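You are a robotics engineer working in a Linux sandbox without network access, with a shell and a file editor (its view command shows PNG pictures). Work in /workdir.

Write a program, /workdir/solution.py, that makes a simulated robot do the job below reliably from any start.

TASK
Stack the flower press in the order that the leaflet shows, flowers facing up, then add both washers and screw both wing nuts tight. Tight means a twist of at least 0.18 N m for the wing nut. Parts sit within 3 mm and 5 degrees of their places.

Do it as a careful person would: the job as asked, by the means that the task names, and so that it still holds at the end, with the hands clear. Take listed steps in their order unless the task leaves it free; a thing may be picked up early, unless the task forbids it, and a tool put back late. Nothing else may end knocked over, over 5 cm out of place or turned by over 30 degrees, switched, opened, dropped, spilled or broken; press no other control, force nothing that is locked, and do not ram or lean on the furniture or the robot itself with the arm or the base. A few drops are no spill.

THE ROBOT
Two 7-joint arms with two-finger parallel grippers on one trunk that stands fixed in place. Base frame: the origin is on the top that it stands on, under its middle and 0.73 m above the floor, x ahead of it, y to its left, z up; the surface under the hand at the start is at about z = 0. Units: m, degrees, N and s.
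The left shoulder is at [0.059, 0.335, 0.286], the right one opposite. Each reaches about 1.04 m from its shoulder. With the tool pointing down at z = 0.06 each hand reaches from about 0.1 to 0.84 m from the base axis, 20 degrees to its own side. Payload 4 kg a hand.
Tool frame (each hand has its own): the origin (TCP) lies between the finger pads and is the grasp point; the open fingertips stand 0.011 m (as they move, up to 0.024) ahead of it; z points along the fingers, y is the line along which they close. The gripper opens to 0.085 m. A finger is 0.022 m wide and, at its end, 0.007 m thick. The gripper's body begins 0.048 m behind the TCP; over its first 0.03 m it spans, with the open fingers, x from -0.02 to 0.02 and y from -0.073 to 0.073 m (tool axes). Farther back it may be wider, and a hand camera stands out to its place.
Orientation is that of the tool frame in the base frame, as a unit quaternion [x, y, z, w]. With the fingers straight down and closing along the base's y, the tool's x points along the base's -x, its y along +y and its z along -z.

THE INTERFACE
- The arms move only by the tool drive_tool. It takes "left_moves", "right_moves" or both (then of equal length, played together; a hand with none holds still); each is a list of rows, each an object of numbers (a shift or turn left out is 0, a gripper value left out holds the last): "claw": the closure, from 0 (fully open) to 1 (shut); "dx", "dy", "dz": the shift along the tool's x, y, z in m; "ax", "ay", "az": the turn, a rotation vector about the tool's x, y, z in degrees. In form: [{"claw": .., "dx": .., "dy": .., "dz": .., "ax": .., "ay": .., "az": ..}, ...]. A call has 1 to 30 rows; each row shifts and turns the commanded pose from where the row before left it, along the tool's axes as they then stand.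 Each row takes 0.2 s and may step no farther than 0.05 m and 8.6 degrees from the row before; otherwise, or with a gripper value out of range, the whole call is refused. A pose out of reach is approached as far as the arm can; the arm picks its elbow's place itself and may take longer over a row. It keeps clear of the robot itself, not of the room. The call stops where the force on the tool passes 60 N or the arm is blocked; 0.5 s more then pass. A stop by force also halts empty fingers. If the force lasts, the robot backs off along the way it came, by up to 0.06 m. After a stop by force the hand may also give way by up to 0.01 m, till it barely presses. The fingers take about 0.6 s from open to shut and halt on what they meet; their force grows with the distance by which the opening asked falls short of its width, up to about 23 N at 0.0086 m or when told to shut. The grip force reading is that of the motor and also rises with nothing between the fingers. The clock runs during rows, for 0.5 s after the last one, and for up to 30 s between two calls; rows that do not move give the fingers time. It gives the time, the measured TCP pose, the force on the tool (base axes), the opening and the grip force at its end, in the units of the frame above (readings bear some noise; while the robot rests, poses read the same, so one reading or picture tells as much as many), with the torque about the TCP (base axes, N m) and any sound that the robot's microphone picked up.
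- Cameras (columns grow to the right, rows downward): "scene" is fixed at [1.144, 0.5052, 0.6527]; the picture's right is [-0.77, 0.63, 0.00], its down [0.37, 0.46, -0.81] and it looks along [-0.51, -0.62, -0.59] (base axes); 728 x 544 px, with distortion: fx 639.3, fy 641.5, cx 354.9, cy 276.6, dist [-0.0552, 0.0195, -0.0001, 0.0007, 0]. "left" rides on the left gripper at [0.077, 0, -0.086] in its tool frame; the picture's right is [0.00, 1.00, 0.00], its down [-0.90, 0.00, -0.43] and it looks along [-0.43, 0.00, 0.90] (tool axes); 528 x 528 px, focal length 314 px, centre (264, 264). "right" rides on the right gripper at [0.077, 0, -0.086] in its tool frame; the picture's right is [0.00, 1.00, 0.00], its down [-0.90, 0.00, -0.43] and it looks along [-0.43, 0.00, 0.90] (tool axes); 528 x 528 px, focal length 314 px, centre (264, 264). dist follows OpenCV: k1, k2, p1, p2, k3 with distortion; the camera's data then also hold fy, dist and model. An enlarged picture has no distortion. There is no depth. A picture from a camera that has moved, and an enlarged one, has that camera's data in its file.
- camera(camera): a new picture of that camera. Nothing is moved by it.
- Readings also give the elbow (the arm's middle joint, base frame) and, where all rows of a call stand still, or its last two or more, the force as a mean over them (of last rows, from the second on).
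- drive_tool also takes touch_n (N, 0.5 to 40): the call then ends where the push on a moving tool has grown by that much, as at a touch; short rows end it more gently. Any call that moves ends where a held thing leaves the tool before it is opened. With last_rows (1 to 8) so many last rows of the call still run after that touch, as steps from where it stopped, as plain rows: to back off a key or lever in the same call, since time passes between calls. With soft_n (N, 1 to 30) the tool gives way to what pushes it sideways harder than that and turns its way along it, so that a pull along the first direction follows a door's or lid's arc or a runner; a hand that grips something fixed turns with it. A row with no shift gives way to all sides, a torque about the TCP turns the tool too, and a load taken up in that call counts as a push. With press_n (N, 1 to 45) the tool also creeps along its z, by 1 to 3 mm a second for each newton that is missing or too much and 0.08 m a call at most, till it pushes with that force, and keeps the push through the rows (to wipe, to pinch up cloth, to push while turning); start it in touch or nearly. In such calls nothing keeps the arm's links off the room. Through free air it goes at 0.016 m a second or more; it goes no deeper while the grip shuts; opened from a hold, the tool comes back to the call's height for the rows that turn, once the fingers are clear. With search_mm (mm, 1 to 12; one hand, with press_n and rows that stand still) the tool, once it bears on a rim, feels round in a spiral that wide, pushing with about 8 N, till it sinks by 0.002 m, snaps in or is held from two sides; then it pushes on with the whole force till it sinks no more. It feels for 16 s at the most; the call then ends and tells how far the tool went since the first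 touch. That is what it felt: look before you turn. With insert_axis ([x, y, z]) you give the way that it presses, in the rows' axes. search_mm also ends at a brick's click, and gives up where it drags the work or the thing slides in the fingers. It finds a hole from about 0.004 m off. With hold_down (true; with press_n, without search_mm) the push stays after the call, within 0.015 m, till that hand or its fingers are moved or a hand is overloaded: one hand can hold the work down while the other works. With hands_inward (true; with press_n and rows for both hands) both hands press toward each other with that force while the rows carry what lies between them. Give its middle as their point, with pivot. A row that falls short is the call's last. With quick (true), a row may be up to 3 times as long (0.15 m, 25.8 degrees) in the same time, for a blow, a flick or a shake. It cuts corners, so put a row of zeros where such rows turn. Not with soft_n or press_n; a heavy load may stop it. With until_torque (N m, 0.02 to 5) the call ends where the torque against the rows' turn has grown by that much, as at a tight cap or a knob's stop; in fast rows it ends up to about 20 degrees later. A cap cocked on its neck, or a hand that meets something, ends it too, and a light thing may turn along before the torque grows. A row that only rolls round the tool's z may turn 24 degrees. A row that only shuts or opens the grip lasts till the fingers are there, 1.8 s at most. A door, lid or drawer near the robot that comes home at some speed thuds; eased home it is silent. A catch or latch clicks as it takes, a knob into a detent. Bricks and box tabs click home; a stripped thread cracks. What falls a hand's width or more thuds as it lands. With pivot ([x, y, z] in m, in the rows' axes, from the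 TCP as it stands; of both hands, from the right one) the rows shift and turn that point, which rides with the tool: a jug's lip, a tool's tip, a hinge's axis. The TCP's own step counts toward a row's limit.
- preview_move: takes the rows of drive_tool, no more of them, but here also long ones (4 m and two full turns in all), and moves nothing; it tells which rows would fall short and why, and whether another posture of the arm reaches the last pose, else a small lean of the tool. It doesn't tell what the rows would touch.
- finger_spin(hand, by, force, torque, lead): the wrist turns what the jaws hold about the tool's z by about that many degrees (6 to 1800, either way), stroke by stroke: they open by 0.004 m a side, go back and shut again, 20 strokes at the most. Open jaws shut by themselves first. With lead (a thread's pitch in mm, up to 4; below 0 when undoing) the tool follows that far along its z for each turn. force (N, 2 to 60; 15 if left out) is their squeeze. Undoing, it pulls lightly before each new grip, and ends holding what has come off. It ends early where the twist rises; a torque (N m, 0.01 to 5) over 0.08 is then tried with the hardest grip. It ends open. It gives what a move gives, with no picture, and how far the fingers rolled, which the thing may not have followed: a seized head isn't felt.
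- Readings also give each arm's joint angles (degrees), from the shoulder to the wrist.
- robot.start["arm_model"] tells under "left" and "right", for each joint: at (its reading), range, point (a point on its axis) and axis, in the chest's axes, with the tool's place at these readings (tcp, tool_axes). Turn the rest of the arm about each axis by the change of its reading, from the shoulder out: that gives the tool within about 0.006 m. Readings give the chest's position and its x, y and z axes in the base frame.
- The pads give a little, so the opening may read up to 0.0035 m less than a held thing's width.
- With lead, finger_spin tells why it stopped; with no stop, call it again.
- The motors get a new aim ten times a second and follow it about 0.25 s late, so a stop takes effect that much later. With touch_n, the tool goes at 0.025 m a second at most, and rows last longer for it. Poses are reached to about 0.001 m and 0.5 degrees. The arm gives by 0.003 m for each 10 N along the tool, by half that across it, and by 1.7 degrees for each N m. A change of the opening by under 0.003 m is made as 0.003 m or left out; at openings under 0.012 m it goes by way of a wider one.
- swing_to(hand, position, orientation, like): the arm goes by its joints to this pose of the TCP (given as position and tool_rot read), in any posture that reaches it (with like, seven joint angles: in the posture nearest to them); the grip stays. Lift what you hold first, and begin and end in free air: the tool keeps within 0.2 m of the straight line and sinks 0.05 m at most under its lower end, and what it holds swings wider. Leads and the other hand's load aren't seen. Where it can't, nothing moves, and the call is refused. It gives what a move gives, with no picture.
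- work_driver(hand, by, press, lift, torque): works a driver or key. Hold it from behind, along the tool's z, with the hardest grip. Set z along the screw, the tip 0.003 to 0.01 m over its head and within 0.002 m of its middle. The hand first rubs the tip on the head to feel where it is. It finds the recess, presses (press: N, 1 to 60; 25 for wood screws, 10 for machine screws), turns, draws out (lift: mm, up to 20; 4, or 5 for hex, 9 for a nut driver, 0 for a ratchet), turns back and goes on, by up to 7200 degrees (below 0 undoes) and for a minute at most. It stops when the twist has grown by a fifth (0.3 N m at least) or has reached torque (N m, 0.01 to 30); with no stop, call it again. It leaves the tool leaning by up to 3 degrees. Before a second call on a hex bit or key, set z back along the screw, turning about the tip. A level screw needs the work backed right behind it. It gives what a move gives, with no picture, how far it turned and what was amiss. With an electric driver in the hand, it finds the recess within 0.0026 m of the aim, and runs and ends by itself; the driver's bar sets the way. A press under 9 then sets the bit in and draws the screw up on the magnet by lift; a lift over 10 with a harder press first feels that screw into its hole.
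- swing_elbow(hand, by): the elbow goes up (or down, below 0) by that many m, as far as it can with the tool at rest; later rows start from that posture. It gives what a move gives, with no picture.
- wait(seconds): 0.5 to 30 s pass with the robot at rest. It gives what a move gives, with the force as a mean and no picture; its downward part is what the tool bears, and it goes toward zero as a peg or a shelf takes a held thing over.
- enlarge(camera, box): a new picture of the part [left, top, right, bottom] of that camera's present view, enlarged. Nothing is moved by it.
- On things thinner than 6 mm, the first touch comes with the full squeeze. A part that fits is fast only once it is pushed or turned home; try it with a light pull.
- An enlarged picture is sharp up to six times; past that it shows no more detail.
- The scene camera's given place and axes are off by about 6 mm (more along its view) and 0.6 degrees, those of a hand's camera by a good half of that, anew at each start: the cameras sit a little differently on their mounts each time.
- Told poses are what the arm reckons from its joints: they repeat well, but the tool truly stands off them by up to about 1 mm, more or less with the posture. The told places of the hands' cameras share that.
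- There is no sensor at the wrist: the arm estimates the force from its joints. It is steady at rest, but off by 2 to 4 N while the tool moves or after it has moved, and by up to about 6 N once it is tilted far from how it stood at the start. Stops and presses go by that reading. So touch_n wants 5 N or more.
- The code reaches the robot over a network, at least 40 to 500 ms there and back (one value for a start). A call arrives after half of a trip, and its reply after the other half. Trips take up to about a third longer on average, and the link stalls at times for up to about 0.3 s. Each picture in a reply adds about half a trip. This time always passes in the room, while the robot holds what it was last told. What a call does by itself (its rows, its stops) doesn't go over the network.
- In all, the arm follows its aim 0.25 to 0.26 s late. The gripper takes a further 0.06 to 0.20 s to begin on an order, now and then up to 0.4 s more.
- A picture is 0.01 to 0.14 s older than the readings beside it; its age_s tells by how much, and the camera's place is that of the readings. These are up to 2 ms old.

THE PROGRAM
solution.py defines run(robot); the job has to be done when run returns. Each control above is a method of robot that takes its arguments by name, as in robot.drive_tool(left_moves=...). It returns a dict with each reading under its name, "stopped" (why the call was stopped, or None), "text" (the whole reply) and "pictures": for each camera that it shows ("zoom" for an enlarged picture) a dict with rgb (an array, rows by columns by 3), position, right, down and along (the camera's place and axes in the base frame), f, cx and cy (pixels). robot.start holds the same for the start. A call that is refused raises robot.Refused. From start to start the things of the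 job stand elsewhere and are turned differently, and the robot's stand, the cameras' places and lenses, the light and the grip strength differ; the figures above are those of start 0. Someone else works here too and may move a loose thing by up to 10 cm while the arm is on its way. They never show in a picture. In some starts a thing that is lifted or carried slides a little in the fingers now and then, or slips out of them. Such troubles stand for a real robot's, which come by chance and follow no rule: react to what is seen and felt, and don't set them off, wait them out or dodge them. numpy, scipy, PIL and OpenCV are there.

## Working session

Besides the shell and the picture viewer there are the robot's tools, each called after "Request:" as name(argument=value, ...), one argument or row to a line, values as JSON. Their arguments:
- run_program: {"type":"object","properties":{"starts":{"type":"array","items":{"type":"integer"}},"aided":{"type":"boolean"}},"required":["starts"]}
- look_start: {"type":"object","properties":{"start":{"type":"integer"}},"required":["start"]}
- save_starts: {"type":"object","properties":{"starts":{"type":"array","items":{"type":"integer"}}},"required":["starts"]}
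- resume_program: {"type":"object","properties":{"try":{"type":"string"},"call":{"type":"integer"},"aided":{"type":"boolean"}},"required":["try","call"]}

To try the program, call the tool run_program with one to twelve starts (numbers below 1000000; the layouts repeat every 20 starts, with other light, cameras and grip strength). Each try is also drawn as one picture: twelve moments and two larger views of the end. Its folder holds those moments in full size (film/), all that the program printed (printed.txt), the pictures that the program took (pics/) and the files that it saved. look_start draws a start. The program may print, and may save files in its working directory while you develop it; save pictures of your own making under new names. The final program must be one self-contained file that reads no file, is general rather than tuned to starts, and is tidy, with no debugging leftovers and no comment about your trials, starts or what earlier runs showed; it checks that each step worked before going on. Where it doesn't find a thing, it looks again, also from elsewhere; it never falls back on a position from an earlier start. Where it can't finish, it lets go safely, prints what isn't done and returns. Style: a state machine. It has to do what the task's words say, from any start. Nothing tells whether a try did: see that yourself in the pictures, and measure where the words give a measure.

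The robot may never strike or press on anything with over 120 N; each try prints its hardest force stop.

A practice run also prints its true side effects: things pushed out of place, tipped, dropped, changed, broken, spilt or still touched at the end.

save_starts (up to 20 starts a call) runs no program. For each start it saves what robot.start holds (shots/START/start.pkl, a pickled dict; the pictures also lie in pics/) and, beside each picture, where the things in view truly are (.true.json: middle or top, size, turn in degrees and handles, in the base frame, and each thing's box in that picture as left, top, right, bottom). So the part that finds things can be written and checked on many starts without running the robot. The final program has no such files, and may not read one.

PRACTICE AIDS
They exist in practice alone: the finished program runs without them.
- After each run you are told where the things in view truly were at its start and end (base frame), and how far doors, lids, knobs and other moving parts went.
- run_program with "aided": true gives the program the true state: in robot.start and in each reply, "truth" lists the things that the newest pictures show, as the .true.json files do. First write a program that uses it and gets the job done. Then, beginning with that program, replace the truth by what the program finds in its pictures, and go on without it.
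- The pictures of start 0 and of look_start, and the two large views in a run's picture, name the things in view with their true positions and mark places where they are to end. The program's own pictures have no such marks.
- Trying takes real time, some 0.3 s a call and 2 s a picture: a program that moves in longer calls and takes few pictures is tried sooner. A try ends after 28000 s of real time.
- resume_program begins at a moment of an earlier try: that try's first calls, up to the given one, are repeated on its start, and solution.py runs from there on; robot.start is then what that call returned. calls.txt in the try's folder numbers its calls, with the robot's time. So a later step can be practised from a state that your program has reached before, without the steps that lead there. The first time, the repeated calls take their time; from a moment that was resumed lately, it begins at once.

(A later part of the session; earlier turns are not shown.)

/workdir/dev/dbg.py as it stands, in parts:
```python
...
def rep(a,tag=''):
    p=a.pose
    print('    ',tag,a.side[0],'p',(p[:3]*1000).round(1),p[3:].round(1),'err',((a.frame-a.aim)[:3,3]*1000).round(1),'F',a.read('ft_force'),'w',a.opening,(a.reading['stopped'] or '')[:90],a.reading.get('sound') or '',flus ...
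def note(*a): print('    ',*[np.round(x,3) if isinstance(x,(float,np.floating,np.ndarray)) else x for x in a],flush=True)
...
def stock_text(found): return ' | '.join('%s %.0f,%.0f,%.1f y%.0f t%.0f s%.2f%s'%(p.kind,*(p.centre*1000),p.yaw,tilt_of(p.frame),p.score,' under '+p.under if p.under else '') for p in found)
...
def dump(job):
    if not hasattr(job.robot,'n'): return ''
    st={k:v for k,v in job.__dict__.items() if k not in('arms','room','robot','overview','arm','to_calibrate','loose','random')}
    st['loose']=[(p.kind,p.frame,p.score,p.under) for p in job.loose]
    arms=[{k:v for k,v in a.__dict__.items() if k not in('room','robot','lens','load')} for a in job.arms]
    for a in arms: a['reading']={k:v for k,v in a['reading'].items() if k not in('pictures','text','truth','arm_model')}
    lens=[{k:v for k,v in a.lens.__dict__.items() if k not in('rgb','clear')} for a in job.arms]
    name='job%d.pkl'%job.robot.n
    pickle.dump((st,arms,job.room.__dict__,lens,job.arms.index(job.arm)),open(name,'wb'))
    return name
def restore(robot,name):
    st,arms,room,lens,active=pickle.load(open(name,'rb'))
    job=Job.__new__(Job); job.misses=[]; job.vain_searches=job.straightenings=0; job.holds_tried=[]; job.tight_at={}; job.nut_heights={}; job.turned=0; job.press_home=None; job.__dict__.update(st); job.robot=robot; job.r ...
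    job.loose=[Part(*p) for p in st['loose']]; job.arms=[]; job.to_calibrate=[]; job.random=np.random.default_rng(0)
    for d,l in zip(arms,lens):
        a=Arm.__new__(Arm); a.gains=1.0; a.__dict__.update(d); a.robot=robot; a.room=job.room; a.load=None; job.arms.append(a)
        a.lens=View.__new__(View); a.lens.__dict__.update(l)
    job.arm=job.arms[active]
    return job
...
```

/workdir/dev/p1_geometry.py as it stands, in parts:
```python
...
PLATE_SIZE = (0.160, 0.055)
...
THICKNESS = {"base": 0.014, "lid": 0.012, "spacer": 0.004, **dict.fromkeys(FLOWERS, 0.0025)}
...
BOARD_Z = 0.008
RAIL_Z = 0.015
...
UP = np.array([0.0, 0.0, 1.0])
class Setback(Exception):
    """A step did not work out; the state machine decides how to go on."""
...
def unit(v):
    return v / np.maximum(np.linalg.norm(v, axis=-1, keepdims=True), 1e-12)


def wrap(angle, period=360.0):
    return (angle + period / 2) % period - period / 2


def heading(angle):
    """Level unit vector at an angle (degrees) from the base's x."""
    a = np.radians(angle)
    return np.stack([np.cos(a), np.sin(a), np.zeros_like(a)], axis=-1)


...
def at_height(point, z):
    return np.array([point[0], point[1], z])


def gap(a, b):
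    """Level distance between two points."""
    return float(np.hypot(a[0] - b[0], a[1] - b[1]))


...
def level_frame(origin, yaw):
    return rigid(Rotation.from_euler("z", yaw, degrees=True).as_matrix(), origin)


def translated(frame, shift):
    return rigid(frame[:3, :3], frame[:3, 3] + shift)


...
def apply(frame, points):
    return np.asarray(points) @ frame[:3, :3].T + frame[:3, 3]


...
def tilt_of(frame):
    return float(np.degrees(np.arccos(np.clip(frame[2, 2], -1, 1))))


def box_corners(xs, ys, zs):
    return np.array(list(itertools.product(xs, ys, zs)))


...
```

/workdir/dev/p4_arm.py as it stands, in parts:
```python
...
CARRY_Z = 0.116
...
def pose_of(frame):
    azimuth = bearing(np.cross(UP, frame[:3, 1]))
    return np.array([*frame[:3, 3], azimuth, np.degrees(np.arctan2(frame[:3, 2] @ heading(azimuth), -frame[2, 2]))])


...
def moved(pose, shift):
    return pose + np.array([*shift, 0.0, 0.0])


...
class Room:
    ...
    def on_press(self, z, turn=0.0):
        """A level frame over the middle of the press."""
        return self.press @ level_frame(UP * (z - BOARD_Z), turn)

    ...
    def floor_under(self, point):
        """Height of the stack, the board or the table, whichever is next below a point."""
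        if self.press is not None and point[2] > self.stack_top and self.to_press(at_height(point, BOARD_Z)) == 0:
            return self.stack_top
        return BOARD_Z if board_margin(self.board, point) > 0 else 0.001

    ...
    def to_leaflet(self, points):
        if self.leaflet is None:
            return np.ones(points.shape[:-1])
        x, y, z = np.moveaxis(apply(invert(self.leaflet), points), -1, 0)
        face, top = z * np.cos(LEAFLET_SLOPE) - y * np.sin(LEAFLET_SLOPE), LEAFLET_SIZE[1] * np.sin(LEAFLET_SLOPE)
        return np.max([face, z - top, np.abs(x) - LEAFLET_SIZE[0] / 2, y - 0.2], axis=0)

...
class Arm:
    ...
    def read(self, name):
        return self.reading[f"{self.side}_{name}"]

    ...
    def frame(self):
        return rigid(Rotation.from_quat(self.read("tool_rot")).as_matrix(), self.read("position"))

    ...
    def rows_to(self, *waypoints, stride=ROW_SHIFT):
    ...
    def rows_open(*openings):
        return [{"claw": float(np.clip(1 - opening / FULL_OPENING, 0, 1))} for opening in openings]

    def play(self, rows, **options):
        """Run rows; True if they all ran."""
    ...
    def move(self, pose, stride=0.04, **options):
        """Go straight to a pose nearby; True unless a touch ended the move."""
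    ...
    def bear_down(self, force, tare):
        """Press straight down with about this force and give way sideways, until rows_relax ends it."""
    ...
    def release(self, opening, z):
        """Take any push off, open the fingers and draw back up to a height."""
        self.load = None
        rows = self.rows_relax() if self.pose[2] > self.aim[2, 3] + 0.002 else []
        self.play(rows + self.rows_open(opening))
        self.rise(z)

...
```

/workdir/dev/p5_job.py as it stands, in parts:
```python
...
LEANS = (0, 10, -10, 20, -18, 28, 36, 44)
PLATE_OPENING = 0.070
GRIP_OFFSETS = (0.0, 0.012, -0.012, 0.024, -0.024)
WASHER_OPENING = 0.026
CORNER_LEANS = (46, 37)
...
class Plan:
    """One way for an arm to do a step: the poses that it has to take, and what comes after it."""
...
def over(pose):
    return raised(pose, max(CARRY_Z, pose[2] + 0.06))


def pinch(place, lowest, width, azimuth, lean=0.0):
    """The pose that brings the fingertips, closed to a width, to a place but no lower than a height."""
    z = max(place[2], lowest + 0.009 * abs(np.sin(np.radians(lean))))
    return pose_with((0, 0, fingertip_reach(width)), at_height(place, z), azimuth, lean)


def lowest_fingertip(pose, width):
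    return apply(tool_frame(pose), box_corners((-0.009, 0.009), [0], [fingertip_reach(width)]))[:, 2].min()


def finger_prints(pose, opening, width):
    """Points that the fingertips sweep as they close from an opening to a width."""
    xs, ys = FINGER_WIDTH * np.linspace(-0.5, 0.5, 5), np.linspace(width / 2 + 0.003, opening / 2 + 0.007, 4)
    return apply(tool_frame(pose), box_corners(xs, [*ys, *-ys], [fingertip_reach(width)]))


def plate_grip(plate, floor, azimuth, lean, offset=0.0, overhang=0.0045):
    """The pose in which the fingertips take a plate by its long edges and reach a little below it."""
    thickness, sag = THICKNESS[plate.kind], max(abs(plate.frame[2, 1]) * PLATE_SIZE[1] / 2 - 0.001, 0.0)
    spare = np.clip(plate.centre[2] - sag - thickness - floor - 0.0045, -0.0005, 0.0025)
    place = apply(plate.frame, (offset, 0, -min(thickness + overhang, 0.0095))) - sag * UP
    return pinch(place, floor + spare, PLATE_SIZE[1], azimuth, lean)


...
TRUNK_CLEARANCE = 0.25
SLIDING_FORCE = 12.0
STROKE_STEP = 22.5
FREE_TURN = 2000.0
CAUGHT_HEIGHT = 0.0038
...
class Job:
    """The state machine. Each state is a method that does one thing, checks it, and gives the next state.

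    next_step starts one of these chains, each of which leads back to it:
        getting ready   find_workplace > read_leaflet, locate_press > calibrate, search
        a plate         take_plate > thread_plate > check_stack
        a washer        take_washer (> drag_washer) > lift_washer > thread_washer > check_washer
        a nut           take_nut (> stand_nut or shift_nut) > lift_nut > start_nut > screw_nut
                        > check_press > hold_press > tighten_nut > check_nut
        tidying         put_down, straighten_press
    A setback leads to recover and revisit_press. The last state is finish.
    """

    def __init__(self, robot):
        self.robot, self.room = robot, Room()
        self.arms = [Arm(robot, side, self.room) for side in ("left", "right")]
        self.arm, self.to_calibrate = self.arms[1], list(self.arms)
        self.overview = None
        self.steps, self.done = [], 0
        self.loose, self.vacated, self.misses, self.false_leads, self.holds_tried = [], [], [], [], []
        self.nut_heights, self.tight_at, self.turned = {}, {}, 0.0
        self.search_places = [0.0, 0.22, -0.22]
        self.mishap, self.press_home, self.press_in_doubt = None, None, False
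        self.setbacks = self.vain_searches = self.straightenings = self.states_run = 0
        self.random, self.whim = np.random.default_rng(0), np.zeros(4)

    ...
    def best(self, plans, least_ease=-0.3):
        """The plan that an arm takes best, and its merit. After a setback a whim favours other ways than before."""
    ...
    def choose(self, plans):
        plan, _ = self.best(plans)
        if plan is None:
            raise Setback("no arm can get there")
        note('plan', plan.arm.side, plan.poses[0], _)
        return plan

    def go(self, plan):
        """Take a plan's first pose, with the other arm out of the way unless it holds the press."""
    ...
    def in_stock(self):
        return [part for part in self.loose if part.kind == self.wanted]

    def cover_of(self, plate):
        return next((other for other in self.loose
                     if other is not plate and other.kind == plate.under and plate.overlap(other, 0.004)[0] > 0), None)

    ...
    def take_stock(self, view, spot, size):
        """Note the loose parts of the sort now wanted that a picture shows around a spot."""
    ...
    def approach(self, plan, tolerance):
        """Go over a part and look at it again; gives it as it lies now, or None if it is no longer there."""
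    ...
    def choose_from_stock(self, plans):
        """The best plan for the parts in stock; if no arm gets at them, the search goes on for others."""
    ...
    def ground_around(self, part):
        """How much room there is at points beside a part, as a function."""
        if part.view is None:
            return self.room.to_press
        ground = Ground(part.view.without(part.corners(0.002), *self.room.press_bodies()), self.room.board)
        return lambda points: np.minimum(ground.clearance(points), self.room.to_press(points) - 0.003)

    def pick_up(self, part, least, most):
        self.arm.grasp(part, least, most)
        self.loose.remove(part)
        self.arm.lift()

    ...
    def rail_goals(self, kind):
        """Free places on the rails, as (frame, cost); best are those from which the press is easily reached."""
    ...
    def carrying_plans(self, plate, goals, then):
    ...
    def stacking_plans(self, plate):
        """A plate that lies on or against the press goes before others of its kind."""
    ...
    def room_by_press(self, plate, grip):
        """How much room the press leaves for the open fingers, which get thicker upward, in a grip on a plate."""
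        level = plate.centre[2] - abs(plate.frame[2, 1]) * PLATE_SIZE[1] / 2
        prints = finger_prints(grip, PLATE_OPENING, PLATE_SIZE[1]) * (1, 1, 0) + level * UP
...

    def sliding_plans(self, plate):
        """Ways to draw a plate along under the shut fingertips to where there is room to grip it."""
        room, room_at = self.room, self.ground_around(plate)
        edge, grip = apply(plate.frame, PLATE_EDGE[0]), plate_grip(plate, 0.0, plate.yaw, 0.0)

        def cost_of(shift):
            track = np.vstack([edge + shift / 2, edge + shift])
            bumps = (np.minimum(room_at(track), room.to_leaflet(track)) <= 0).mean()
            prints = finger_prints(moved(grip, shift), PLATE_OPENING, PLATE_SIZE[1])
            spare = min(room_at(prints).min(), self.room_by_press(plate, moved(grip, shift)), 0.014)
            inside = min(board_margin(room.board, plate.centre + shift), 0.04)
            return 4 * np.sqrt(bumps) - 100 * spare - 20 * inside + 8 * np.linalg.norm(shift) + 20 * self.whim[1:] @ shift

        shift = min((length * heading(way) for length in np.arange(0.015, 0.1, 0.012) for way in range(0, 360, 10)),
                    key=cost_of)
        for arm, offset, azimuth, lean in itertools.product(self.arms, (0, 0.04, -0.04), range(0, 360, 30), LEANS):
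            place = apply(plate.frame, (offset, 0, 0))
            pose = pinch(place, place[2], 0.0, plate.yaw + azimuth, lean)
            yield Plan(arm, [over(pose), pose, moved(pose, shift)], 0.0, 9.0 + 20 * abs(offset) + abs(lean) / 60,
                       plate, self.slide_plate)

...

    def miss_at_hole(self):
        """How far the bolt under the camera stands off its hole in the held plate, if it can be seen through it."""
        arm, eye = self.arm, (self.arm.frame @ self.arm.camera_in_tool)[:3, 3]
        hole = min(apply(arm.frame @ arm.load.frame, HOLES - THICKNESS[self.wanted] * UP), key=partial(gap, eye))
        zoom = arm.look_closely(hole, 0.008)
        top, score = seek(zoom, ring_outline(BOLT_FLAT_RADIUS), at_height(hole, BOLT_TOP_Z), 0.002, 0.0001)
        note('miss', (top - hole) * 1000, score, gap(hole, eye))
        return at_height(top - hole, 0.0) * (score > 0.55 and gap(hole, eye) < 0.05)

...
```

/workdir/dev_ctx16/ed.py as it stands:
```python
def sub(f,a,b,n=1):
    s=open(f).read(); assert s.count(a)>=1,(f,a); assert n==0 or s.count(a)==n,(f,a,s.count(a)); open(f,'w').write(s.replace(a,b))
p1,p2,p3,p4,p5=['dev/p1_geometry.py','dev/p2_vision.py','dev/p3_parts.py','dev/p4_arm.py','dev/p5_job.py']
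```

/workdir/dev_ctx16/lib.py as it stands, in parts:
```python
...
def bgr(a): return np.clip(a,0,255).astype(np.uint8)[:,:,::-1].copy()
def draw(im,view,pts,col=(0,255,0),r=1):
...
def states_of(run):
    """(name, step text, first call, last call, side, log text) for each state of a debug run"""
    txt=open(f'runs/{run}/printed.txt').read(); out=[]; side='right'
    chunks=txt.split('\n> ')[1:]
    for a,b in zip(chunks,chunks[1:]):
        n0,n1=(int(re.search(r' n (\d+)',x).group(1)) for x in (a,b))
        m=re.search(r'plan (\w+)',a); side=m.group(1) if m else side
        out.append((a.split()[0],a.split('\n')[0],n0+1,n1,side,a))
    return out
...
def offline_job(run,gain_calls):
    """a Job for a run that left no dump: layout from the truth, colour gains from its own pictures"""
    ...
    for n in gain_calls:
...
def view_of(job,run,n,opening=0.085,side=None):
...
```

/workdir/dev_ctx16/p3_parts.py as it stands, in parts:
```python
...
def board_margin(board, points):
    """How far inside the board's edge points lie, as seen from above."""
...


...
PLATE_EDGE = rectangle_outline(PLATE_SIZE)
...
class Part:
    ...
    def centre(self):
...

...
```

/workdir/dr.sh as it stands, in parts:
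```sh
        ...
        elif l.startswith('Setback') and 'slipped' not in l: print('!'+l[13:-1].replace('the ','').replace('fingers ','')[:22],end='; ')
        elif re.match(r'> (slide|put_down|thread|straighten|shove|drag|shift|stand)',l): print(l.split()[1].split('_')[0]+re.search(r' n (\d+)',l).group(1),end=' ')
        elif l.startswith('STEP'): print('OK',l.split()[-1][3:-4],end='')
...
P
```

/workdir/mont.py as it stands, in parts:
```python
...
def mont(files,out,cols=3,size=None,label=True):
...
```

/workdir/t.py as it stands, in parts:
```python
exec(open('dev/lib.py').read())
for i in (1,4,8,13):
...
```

```bash
cd /workdir && cat > /tmp/e.py <<'E'
exec(open('dev/ed.py').read())
g=p5 if 'GRIP_OFFSETS = ' in open(p5).read() else p4
sub(g,'GRIP_OFFSETS = (0.0, 0.012, -0.012, 0.024, -0.024)\n','GRIP_OFFSETS = box_corners((0, 0.012, -0.012, 0.024, -0.024, 0.04, -0.04, 0.056, -0.056), (0, 0.005, -0.005), [0])\n')
sub(g,'lean, offset=0.0, overhang=0.0045)','lean, offset=0 * UP, overhang=0.0045)')
sub(g,'apply(plate.frame, (offset, 0, -min(thickness + overhang, 0.0095)))','apply(plate.frame, offset - min(thickness + overhang, 0.0095) * UP)')
s=open(p5).read()
a,b=s.index('    def sliding_plans(self'),s.index('    def miss_at_hole(self')
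s=s[:a]+'''    def plate_grips(self, plate, azimuth, lean):
        """Grips on a plate as (cost, offset, pose); where things lie beside it the fingertips stay higher."""
        floor, room_at = self.room.floor_under(plate.centre), self.ground_around(plate)
        for offset in GRIP_OFFSETS:
            grip, cost = plate_grip(plate, floor, azimuth, lean, offset), np.abs(offset) @ (40, 110, 0)
            if room_at(finger_prints(grip, PLATE_OPENING, PLATE_SIZE[1])).min() < 0.001:
                grip, cost = plate_grip(plate, floor, azimuth, lean, offset, 0.0), cost + (1.2, 2.6)[self.setbacks > 1]
            yield cost + HEMMED_IN * (self.room_by_press(plate, grip) < 0), offset, grip

    def best_slide(self, plate):
        """The shift that makes most room beside a plate without sweeping it into things or the way it stuck before."""
        room, room_at = self.room, self.ground_around(plate)
        edge, normals = apply(plate.frame, PLATE_EDGE[0]), PLATE_EDGE[1] @ plate.frame[:3, :3].T
        grips = [plate_grip(plate, 0.0, plate.yaw, 0.0, along * heading(0.0)) for along in (0.0, 0.04, -0.04)]
        stuck = [way for place, way in self.slides if gap(place, plate.centre) < 0.012]
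        lengths, options = np.arange(0.003, 0.09, 0.003), []

        def spare(grip):
            prints = finger_prints(grip, PLATE_OPENING, PLATE_SIZE[1])
            return min(max(room_at(prints).min(), 0.0) + 0.005, self.room_by_press(plate, grip), 0.012)

        for way in heading(plate.yaw + np.arange(0.0, 360.0, 10.0)):
            track = edge + lengths[:, None, None] * way
            bumps = np.cumsum((np.minimum(room_at(track), room.to_leaflet(track)) <= 0) @ np.maximum(normals @ way, 0))
            for length, bump in zip(lengths[3::3], bumps[3::3]):
                gain = max(spare(moved(grip, length * way)) - 0.08 * gap(grip, plate.centre) for grip in grips)
                inside = min(board_margin(room.board, plate.centre + length * way), 0.04)
                cost = min(bump, 2.5) + bump / 100 + 8 * length - 100 * gain - 20 * inside
                options.append((cost + sum(max(way @ old, 0.0) ** 2 for old in stuck), length * way))
        return min(options, key=lambda option: option[0])[1]

    def sliding_plans(self, plate):
        """Ways to draw a plate along under the shut fingertips; they are the last resort."""
        shift = self.best_slide(plate)
        for arm, along, turn, lean in itertools.product(self.arms, (0, 0.04, -0.04), range(0, 360, 30), LEANS):
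            place = apply(plate.frame, (along, 0.01 * unit(shift) @ plate.frame[:3, 1], 0))
            pose = pinch(place, place[2], 0.0, plate.yaw + turn, lean)
            cost = 9.0 + 20 * abs(along) + abs(lean) / 30
            yield Plan(arm, [over(pose), pose, moved(pose, shift)], 0.0, cost, plate, self.slide_plate)

    def take_plate(self):
        """Go over the next plate, or first one that lies on it; one that is far from the press is to be laid nearer."""
        plans = [plan for plate in self.in_stock() if not self.cover_of(plate) for plan in self.stacking_plans(plate)]
        if self.best(plans)[1] < -1.0:
            for plate in self.in_stock():
                plate = self.cover_of(plate) or plate
                goals = [(goal, cost + 1.0) for goal, cost in self.rail_goals(plate.kind)]
                plans += [*self.carrying_plans(plate, goals, self.put_down), *self.sliding_plans(plate)]
        plan = self.choose_from_stock(plans)
        plate = self.approach(replace(plan, opening=PLATE_OPENING), 0.015)
        if plate is None or self.cover_of(plate) or abs(wrap(plate.yaw - plan.part.yaw, 180)) > 15:
            return self.next_step
        self.loose.sort(key=lambda part: part is not plate)
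        self.after_lift = plan.then
        return self.slide_plate if plan.then == self.slide_plate else self.lift_plate

    def lift_plate(self):
        """Grip the plate where the fingers have room; if they have none, slide it clear first.

        One that has to be gripped near its end is laid down again for a better hold.
        """
        arm, plate = self.arm, self.loose[0]
        azimuth, lean = pose_of(arm.aim)[3:]
        azimuth += wrap(plate.yaw - azimuth, 180)
        cost, offset, grip = min(self.plate_grips(plate, azimuth, lean), key=lambda option: option[0])
        note('grip', grip, cost, offset, 'by press', self.room_by_press(plate, grip))
        crowded = cost >= HEMMED_IN or (cost > 2.5 and self.setbacks % 2 == 0)
        if crowded and self.room.floor_under(plate.centre) < self.room.stack_top:
            return self.slide_plate
        arm.move(moved(grip, (0.045 if cost > 1 else 0.022) * UP))
        if self.setbacks % 3 == 0 < self.setbacks and tilt_of(plate.frame) < 4:
            grip = plate_grip(plate, self.feel_underside(plate, grip) + 0.0008, azimuth, lean, offset)
        if not arm.move(grip, touch_n=6):
            if arm.pose[2] > grip[2] + 0.012:
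                raise Setback(f"the fingers met something beside the {plate.kind}")
            arm.move(moved(arm.pose, 0.0035 * UP))
        if abs(plate.centre[2] - THICKNESS[plate.kind] - RAIL_Z) < 0.002 and tilt_of(plate.frame) < 2.5:
            self.vacated.append(level_frame(at_height(plate.centre, RAIL_Z), plate.yaw))
        self.pick_up(plate, PLATE_SIZE[1] - 0.004, PLATE_SIZE[1] + 0.003)
        return self.put_down if abs(offset[0]) > 0.03 else self.after_lift

    def feel_underside(self, plate, grip):
        """A plate that gave trouble may hide another; a touch on its top tells how deep a grip on it alone goes."""
        arm = self.arm
        arm.play(arm.rows_open(0.03))
        if not arm.move(moved(grip, -0.002 * UP), touch_n=6):
            plate.frame = translated(plate.frame, (lowest_fingertip(arm.pose, arm.opening) - plate.centre[2]) * UP)
        note('felt', plate.centre * 1000)
        arm.play(arm.rows_to(moved(arm.pose, 0.02 * UP)))
        arm.play(arm.rows_open(PLATE_OPENING))
        return plate.centre[2] - THICKNESS[plate.kind]

    def slide_plate(self):
        """Bear down on the plate and draw it along, following it down if it leans; then see where it has got to."""
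        plate = self.loose.pop(0)
        _, start, end = self.go(self.choose(self.sliding_plans(plate))).poses
        arm, tare, shift = self.arm, np.array(self.arm.read("ft_force")), (end - start)[:3]
        note('slide', shift * 1000)
        self.slides.append((plate.centre, unit(shift)))
        arm.move(moved(start, 0.002 * UP), touch_n=6)
        if arm.pose[2] > start[2] + 0.025:
            raise Setback(f"the fingers met something above the {plate.kind}")
        for _ in range(4):
            arm.bear_down(SLIDING_FORCE, tare)
            arm.play(arm.rows_to(moved(pose_of(arm.aim), shift / 4), stride=0.005))
            rep(arm, 'slid')
        arm.release(0.0, CARRY_Z)
        self.mishap = plate.centre + shift
        self.setbacks += 1
        return self.search

'''+s[b:]
open(p5,'w').write(s)
sub(p5,'SLIDING_FORCE = 12.0\n','SLIDING_FORCE = 12.0\nHEMMED_IN = 10.0\n')
sub(p5,'''        self.loose, self.vacated, self.misses, self.false_leads, self.holds_tried = [], [], [], [], []
''','''        self.loose, self.vacated, self.after_lift = [], [], None
        self.misses, self.false_leads, self.slides, self.holds_tried = [], [], [], []
''')
sub(p5,'take_plate > thread_plate > check_stack','take_plate (> slide_plate) > lift_plate > thread_plate > check_stack')
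E
python3 /tmp/e.py && sed -i "s/'loose','random')/'loose','random','after_lift')/; s/job.misses=\[\];/job.misses=[]; job.slides=[];/" dev/dbg.py && sed -i 's/(slide|put_down/(slide|lift_plate|put_down/' dr.sh && cat > /tmp/a.py <<'E'
exec(open('dev/lib.py').read())
ims=[]
for run,ns in (('058_start1020',(59,312)),('058_start1045',(59,77)),('058_start1049',(267,289,810,893)),('058_start1058',(232,))):
    S=states_of(run); txt=open(f'runs/{run}/printed.txt').read()
    for n in ns:
        pk=sorted([(int(f.split('job')[-1][:-4]),f) for f in glob.glob(f'runs/{run}/job*.pkl') if int(f.split('job')[-1][:-4])<n])
        job=offline_job(run,[n])
        if pk:
            j2=restore(job.robot,pk[-1][1]); job=j2
        else:
            for a in job.arms: a.mount=np.eye(4)
        pre=txt[:txt.index(' n %d cpu'%n)]; m=re.findall(r'     press \[ *(\S+) +(\S+) .*\] (\S+)',pre)
        if m: job.room.press=level_frame((float(m[-1][0]),float(m[-1][1]),BOARD_Z),float(m[-1][2]))
        job.setbacks=1; job.loose=[]; note=lambda *a:None
        v=view_of(job,run,n,0.07); job.take_stock(v,v.tool[:3,3],0.26)
        if not job.in_stock(): print(run,n,'none'); continue
        p=min(job.in_stock(),key=lambda p:gap(p.centre,v.tool[:3,3])); t=time.time(); sh=job.best_slide(p)
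        c,o,g=min(job.plate_grips(p,p.yaw,0),key=lambda o:o[0]); print(run,n,stock_text([p]),(sh*1000).round(),'grip',round(c,2),o,round(time.time()-t,2))
        im=bgr(v.rgb); draw(im,v,apply(p.frame,PLATE_EDGE[0])+sh); draw(im,v,finger_prints(g,0.07,0.055),(0,0,255)); draw(im,v,apply(job.room.on_press(job.room.stack_top),PLATE_EDGE[0]),(255,0,0)); f=f'v/{run[-4:]}_{n}.png'; cv2.imwrite(f,im); ims.append(f)
mont(ims,'v/a17_4.png',5,300)
E
python3 /tmp/a.py
```

```text
058_start1020 59 spacer 665,-190,12.6 y97 t14 s1.83 [21. -1.  0.] grip 11.2 [0. 0. 0.] 0.68
058_start1020 312 none
058_start1045 59 spacer 461,6,11.7 y177 t9 s1.63 [ 2. 48.  0.] grip 11.2 [0. 0. 0.] 0.59
058_start1045 77 spacer 453,10,13.9 y2 t9 s1.68 [-2. 48.  0.] grip 11.2 [0. 0. 0.] 0.51
058_start1049 267 spacer 538,83,23.0 y156 t25 s1.58 [22. 32.  0.] grip 11.2 [0. 0. 0.] 0.61
058_start1049 289 spacer 538,85,22.8 y156 t24 s1.58 under fern [22. 32.  0.] grip 11.2 [0. 0. 0.] 0.52
058_start1049 810 spacer 447,19,36.5 y154 t20 s1.46 [-12.  -1.   0.] grip 2.8 [0.04 0.   0.  ] 0.52
058_start1049 893 none
058_start1058 232 spacer 491,-45,9.7 y47 t9 s1.50 under fern [-28.  27.   0.] grip 11.2 [0. 0. 0.] 0.55
```

View /workdir/v/a17_4.png

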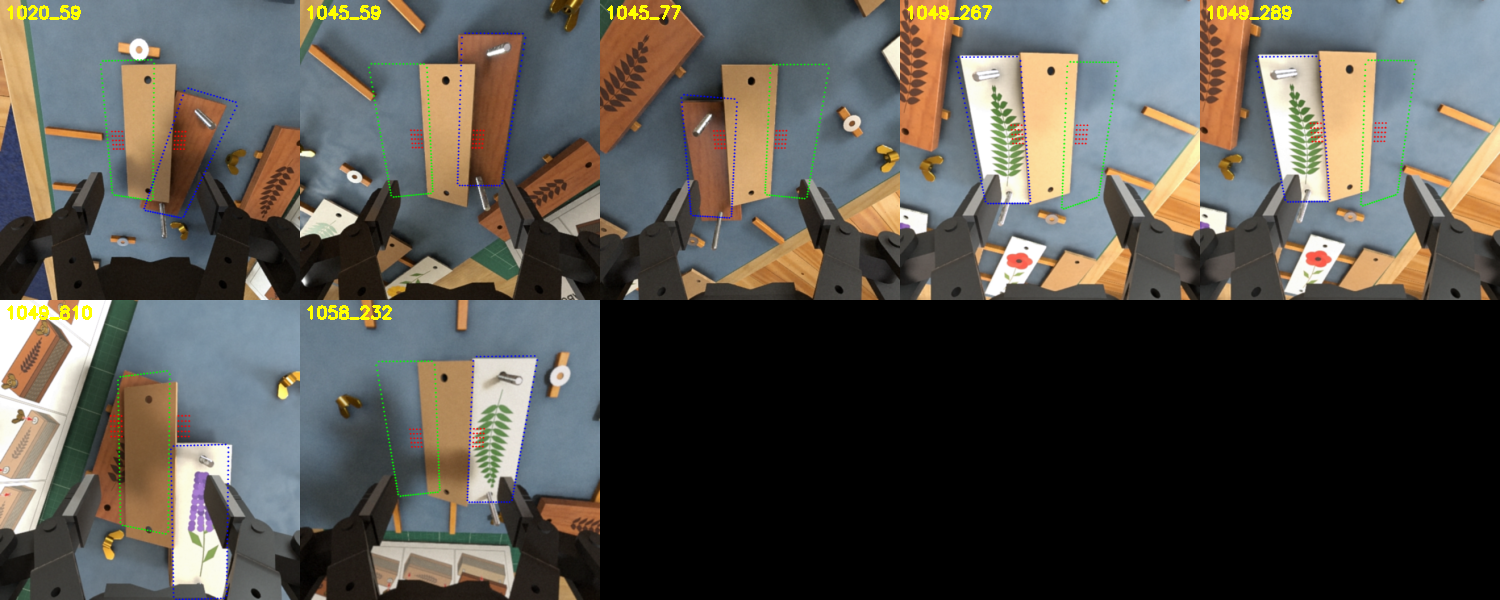

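```bash
cd /workdir && ls && wc -l dev/p*.py && cat build.sh final.py res2.sh dr.sh lg.sh sm.sh
```

```text
__pycache__
build.sh
dev
dev_ctx11
dev_ctx12a
dev_ctx12b
dev_ctx13
dev_ctx14
dev_ctx15
dev_ctx16
dev_ctx3
dev_ctx4
dev_ctx5
dev_ctx6
dev_ctx7
dev_ctx8
dev_ctx9
dr.sh
emb.sh
final.py
final_v1.py
final_v2.py
final_v3.py
lg.sh
mont.py
pics
res.sh
res2.sh
runs
shots
sm.sh
solution.py
start0
summ.py
t.py
v
   133 dev/p1_geometry.py
   262 dev/p2_vision.py
   533 dev/p3_parts.py
   460 dev/p4_arm.py
  1267 dev/p5_job.py
  2655 total
#!/bin/sh
cd /workdir; cat dev/p[0-9]*.py "$@" > solution.py; python3 -m py_compile solution.py
import glob,re,ast
s=''.join(open(f).read() for f in sorted(glob.glob('/workdir/dev/p[0-9]*.py')))
s=''.join(l for l in s.splitlines(True) if not re.match(r'\s*(note|note_state|rep|show)\(',l))
for a,b in (("    def run(self, state):\n","    def run(self):\n        state = self.next_step\n"),("    job = Job(robot)\n    job.run(job.next_step)\n","    Job(robot).run()\n")):
    assert s.count(a)==1,a; s=s.replace(a,b)
ast.parse(s); open('/workdir/solution.py','w').write(s)
#!/bin/bash
# res2.sh runs/X/jobN.pkl CALL state [python code] : resume at any call from an earlier pickle
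cd /workdir; ./emb.sh $1 >/dev/null
cat > /tmp/x.py <<P
def run(robot):
    job=restore(Counted(robot,$2),'emb.pkl')
    for a in job.arms:
        a.reading=robot.start; a.aim=a.frame; a.parked=a.pose[2]>0.35
    job.arm=min(job.arms,key=lambda a:a.pose[2])
    $4
    job.run(job.$3)
P
./build.sh dev/dbg.py dev/_emb.py /tmp/x.py; echo call $2
#!/bin/bash
# compact story of a drop run
python3 - "$@" <<'P'
import sys,re,glob
for d in sorted(glob.glob('runs/'+sys.argv[1]+'*')):
    print('==',d,end=''); 
    for l in open(d+'/printed.txt'):
        l=l.strip()
        if l.startswith('DROP'): print('\n'+re.sub(r'\[.*\] ','',l),end=': ')
        elif l.startswith('Setback') and 'slipped' not in l: print('!'+l[13:-1].replace('the ','').replace('fingers ','')[:22],end='; ')
        elif re.match(r'> (slide|lift_plate|put_down|thread|straighten|shove|drag|shift|stand)',l): print(l.split()[1].split('_')[0]+re.search(r' n (\d+)',l).group(1),end=' ')
        elif l.startswith('STEP'): print('OK',l.split()[-1][3:-4],end='')
    print()
P
#!/bin/sh
cut -c1-170 runs/$1*/printed.txt | grep -v "^     q " | grep -v "stroke \[" | grep -v "holder \[" | grep -v "^     bear" | grep -v "^     stop"
#!/bin/sh
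# short summary of a run
for d in runs/$1*/; do echo $d; grep -E "Setback|SOUND|CHEAP|Not done|stacked|Traceback|Error|> put_down|> shift|> drag|> straighten|SHORT" $d/printed.txt | cut -c1-150; tail -1 $d/times.txt; awk '{t+=$6} END{print t/60 " min"}' $d/times.txt; done
```

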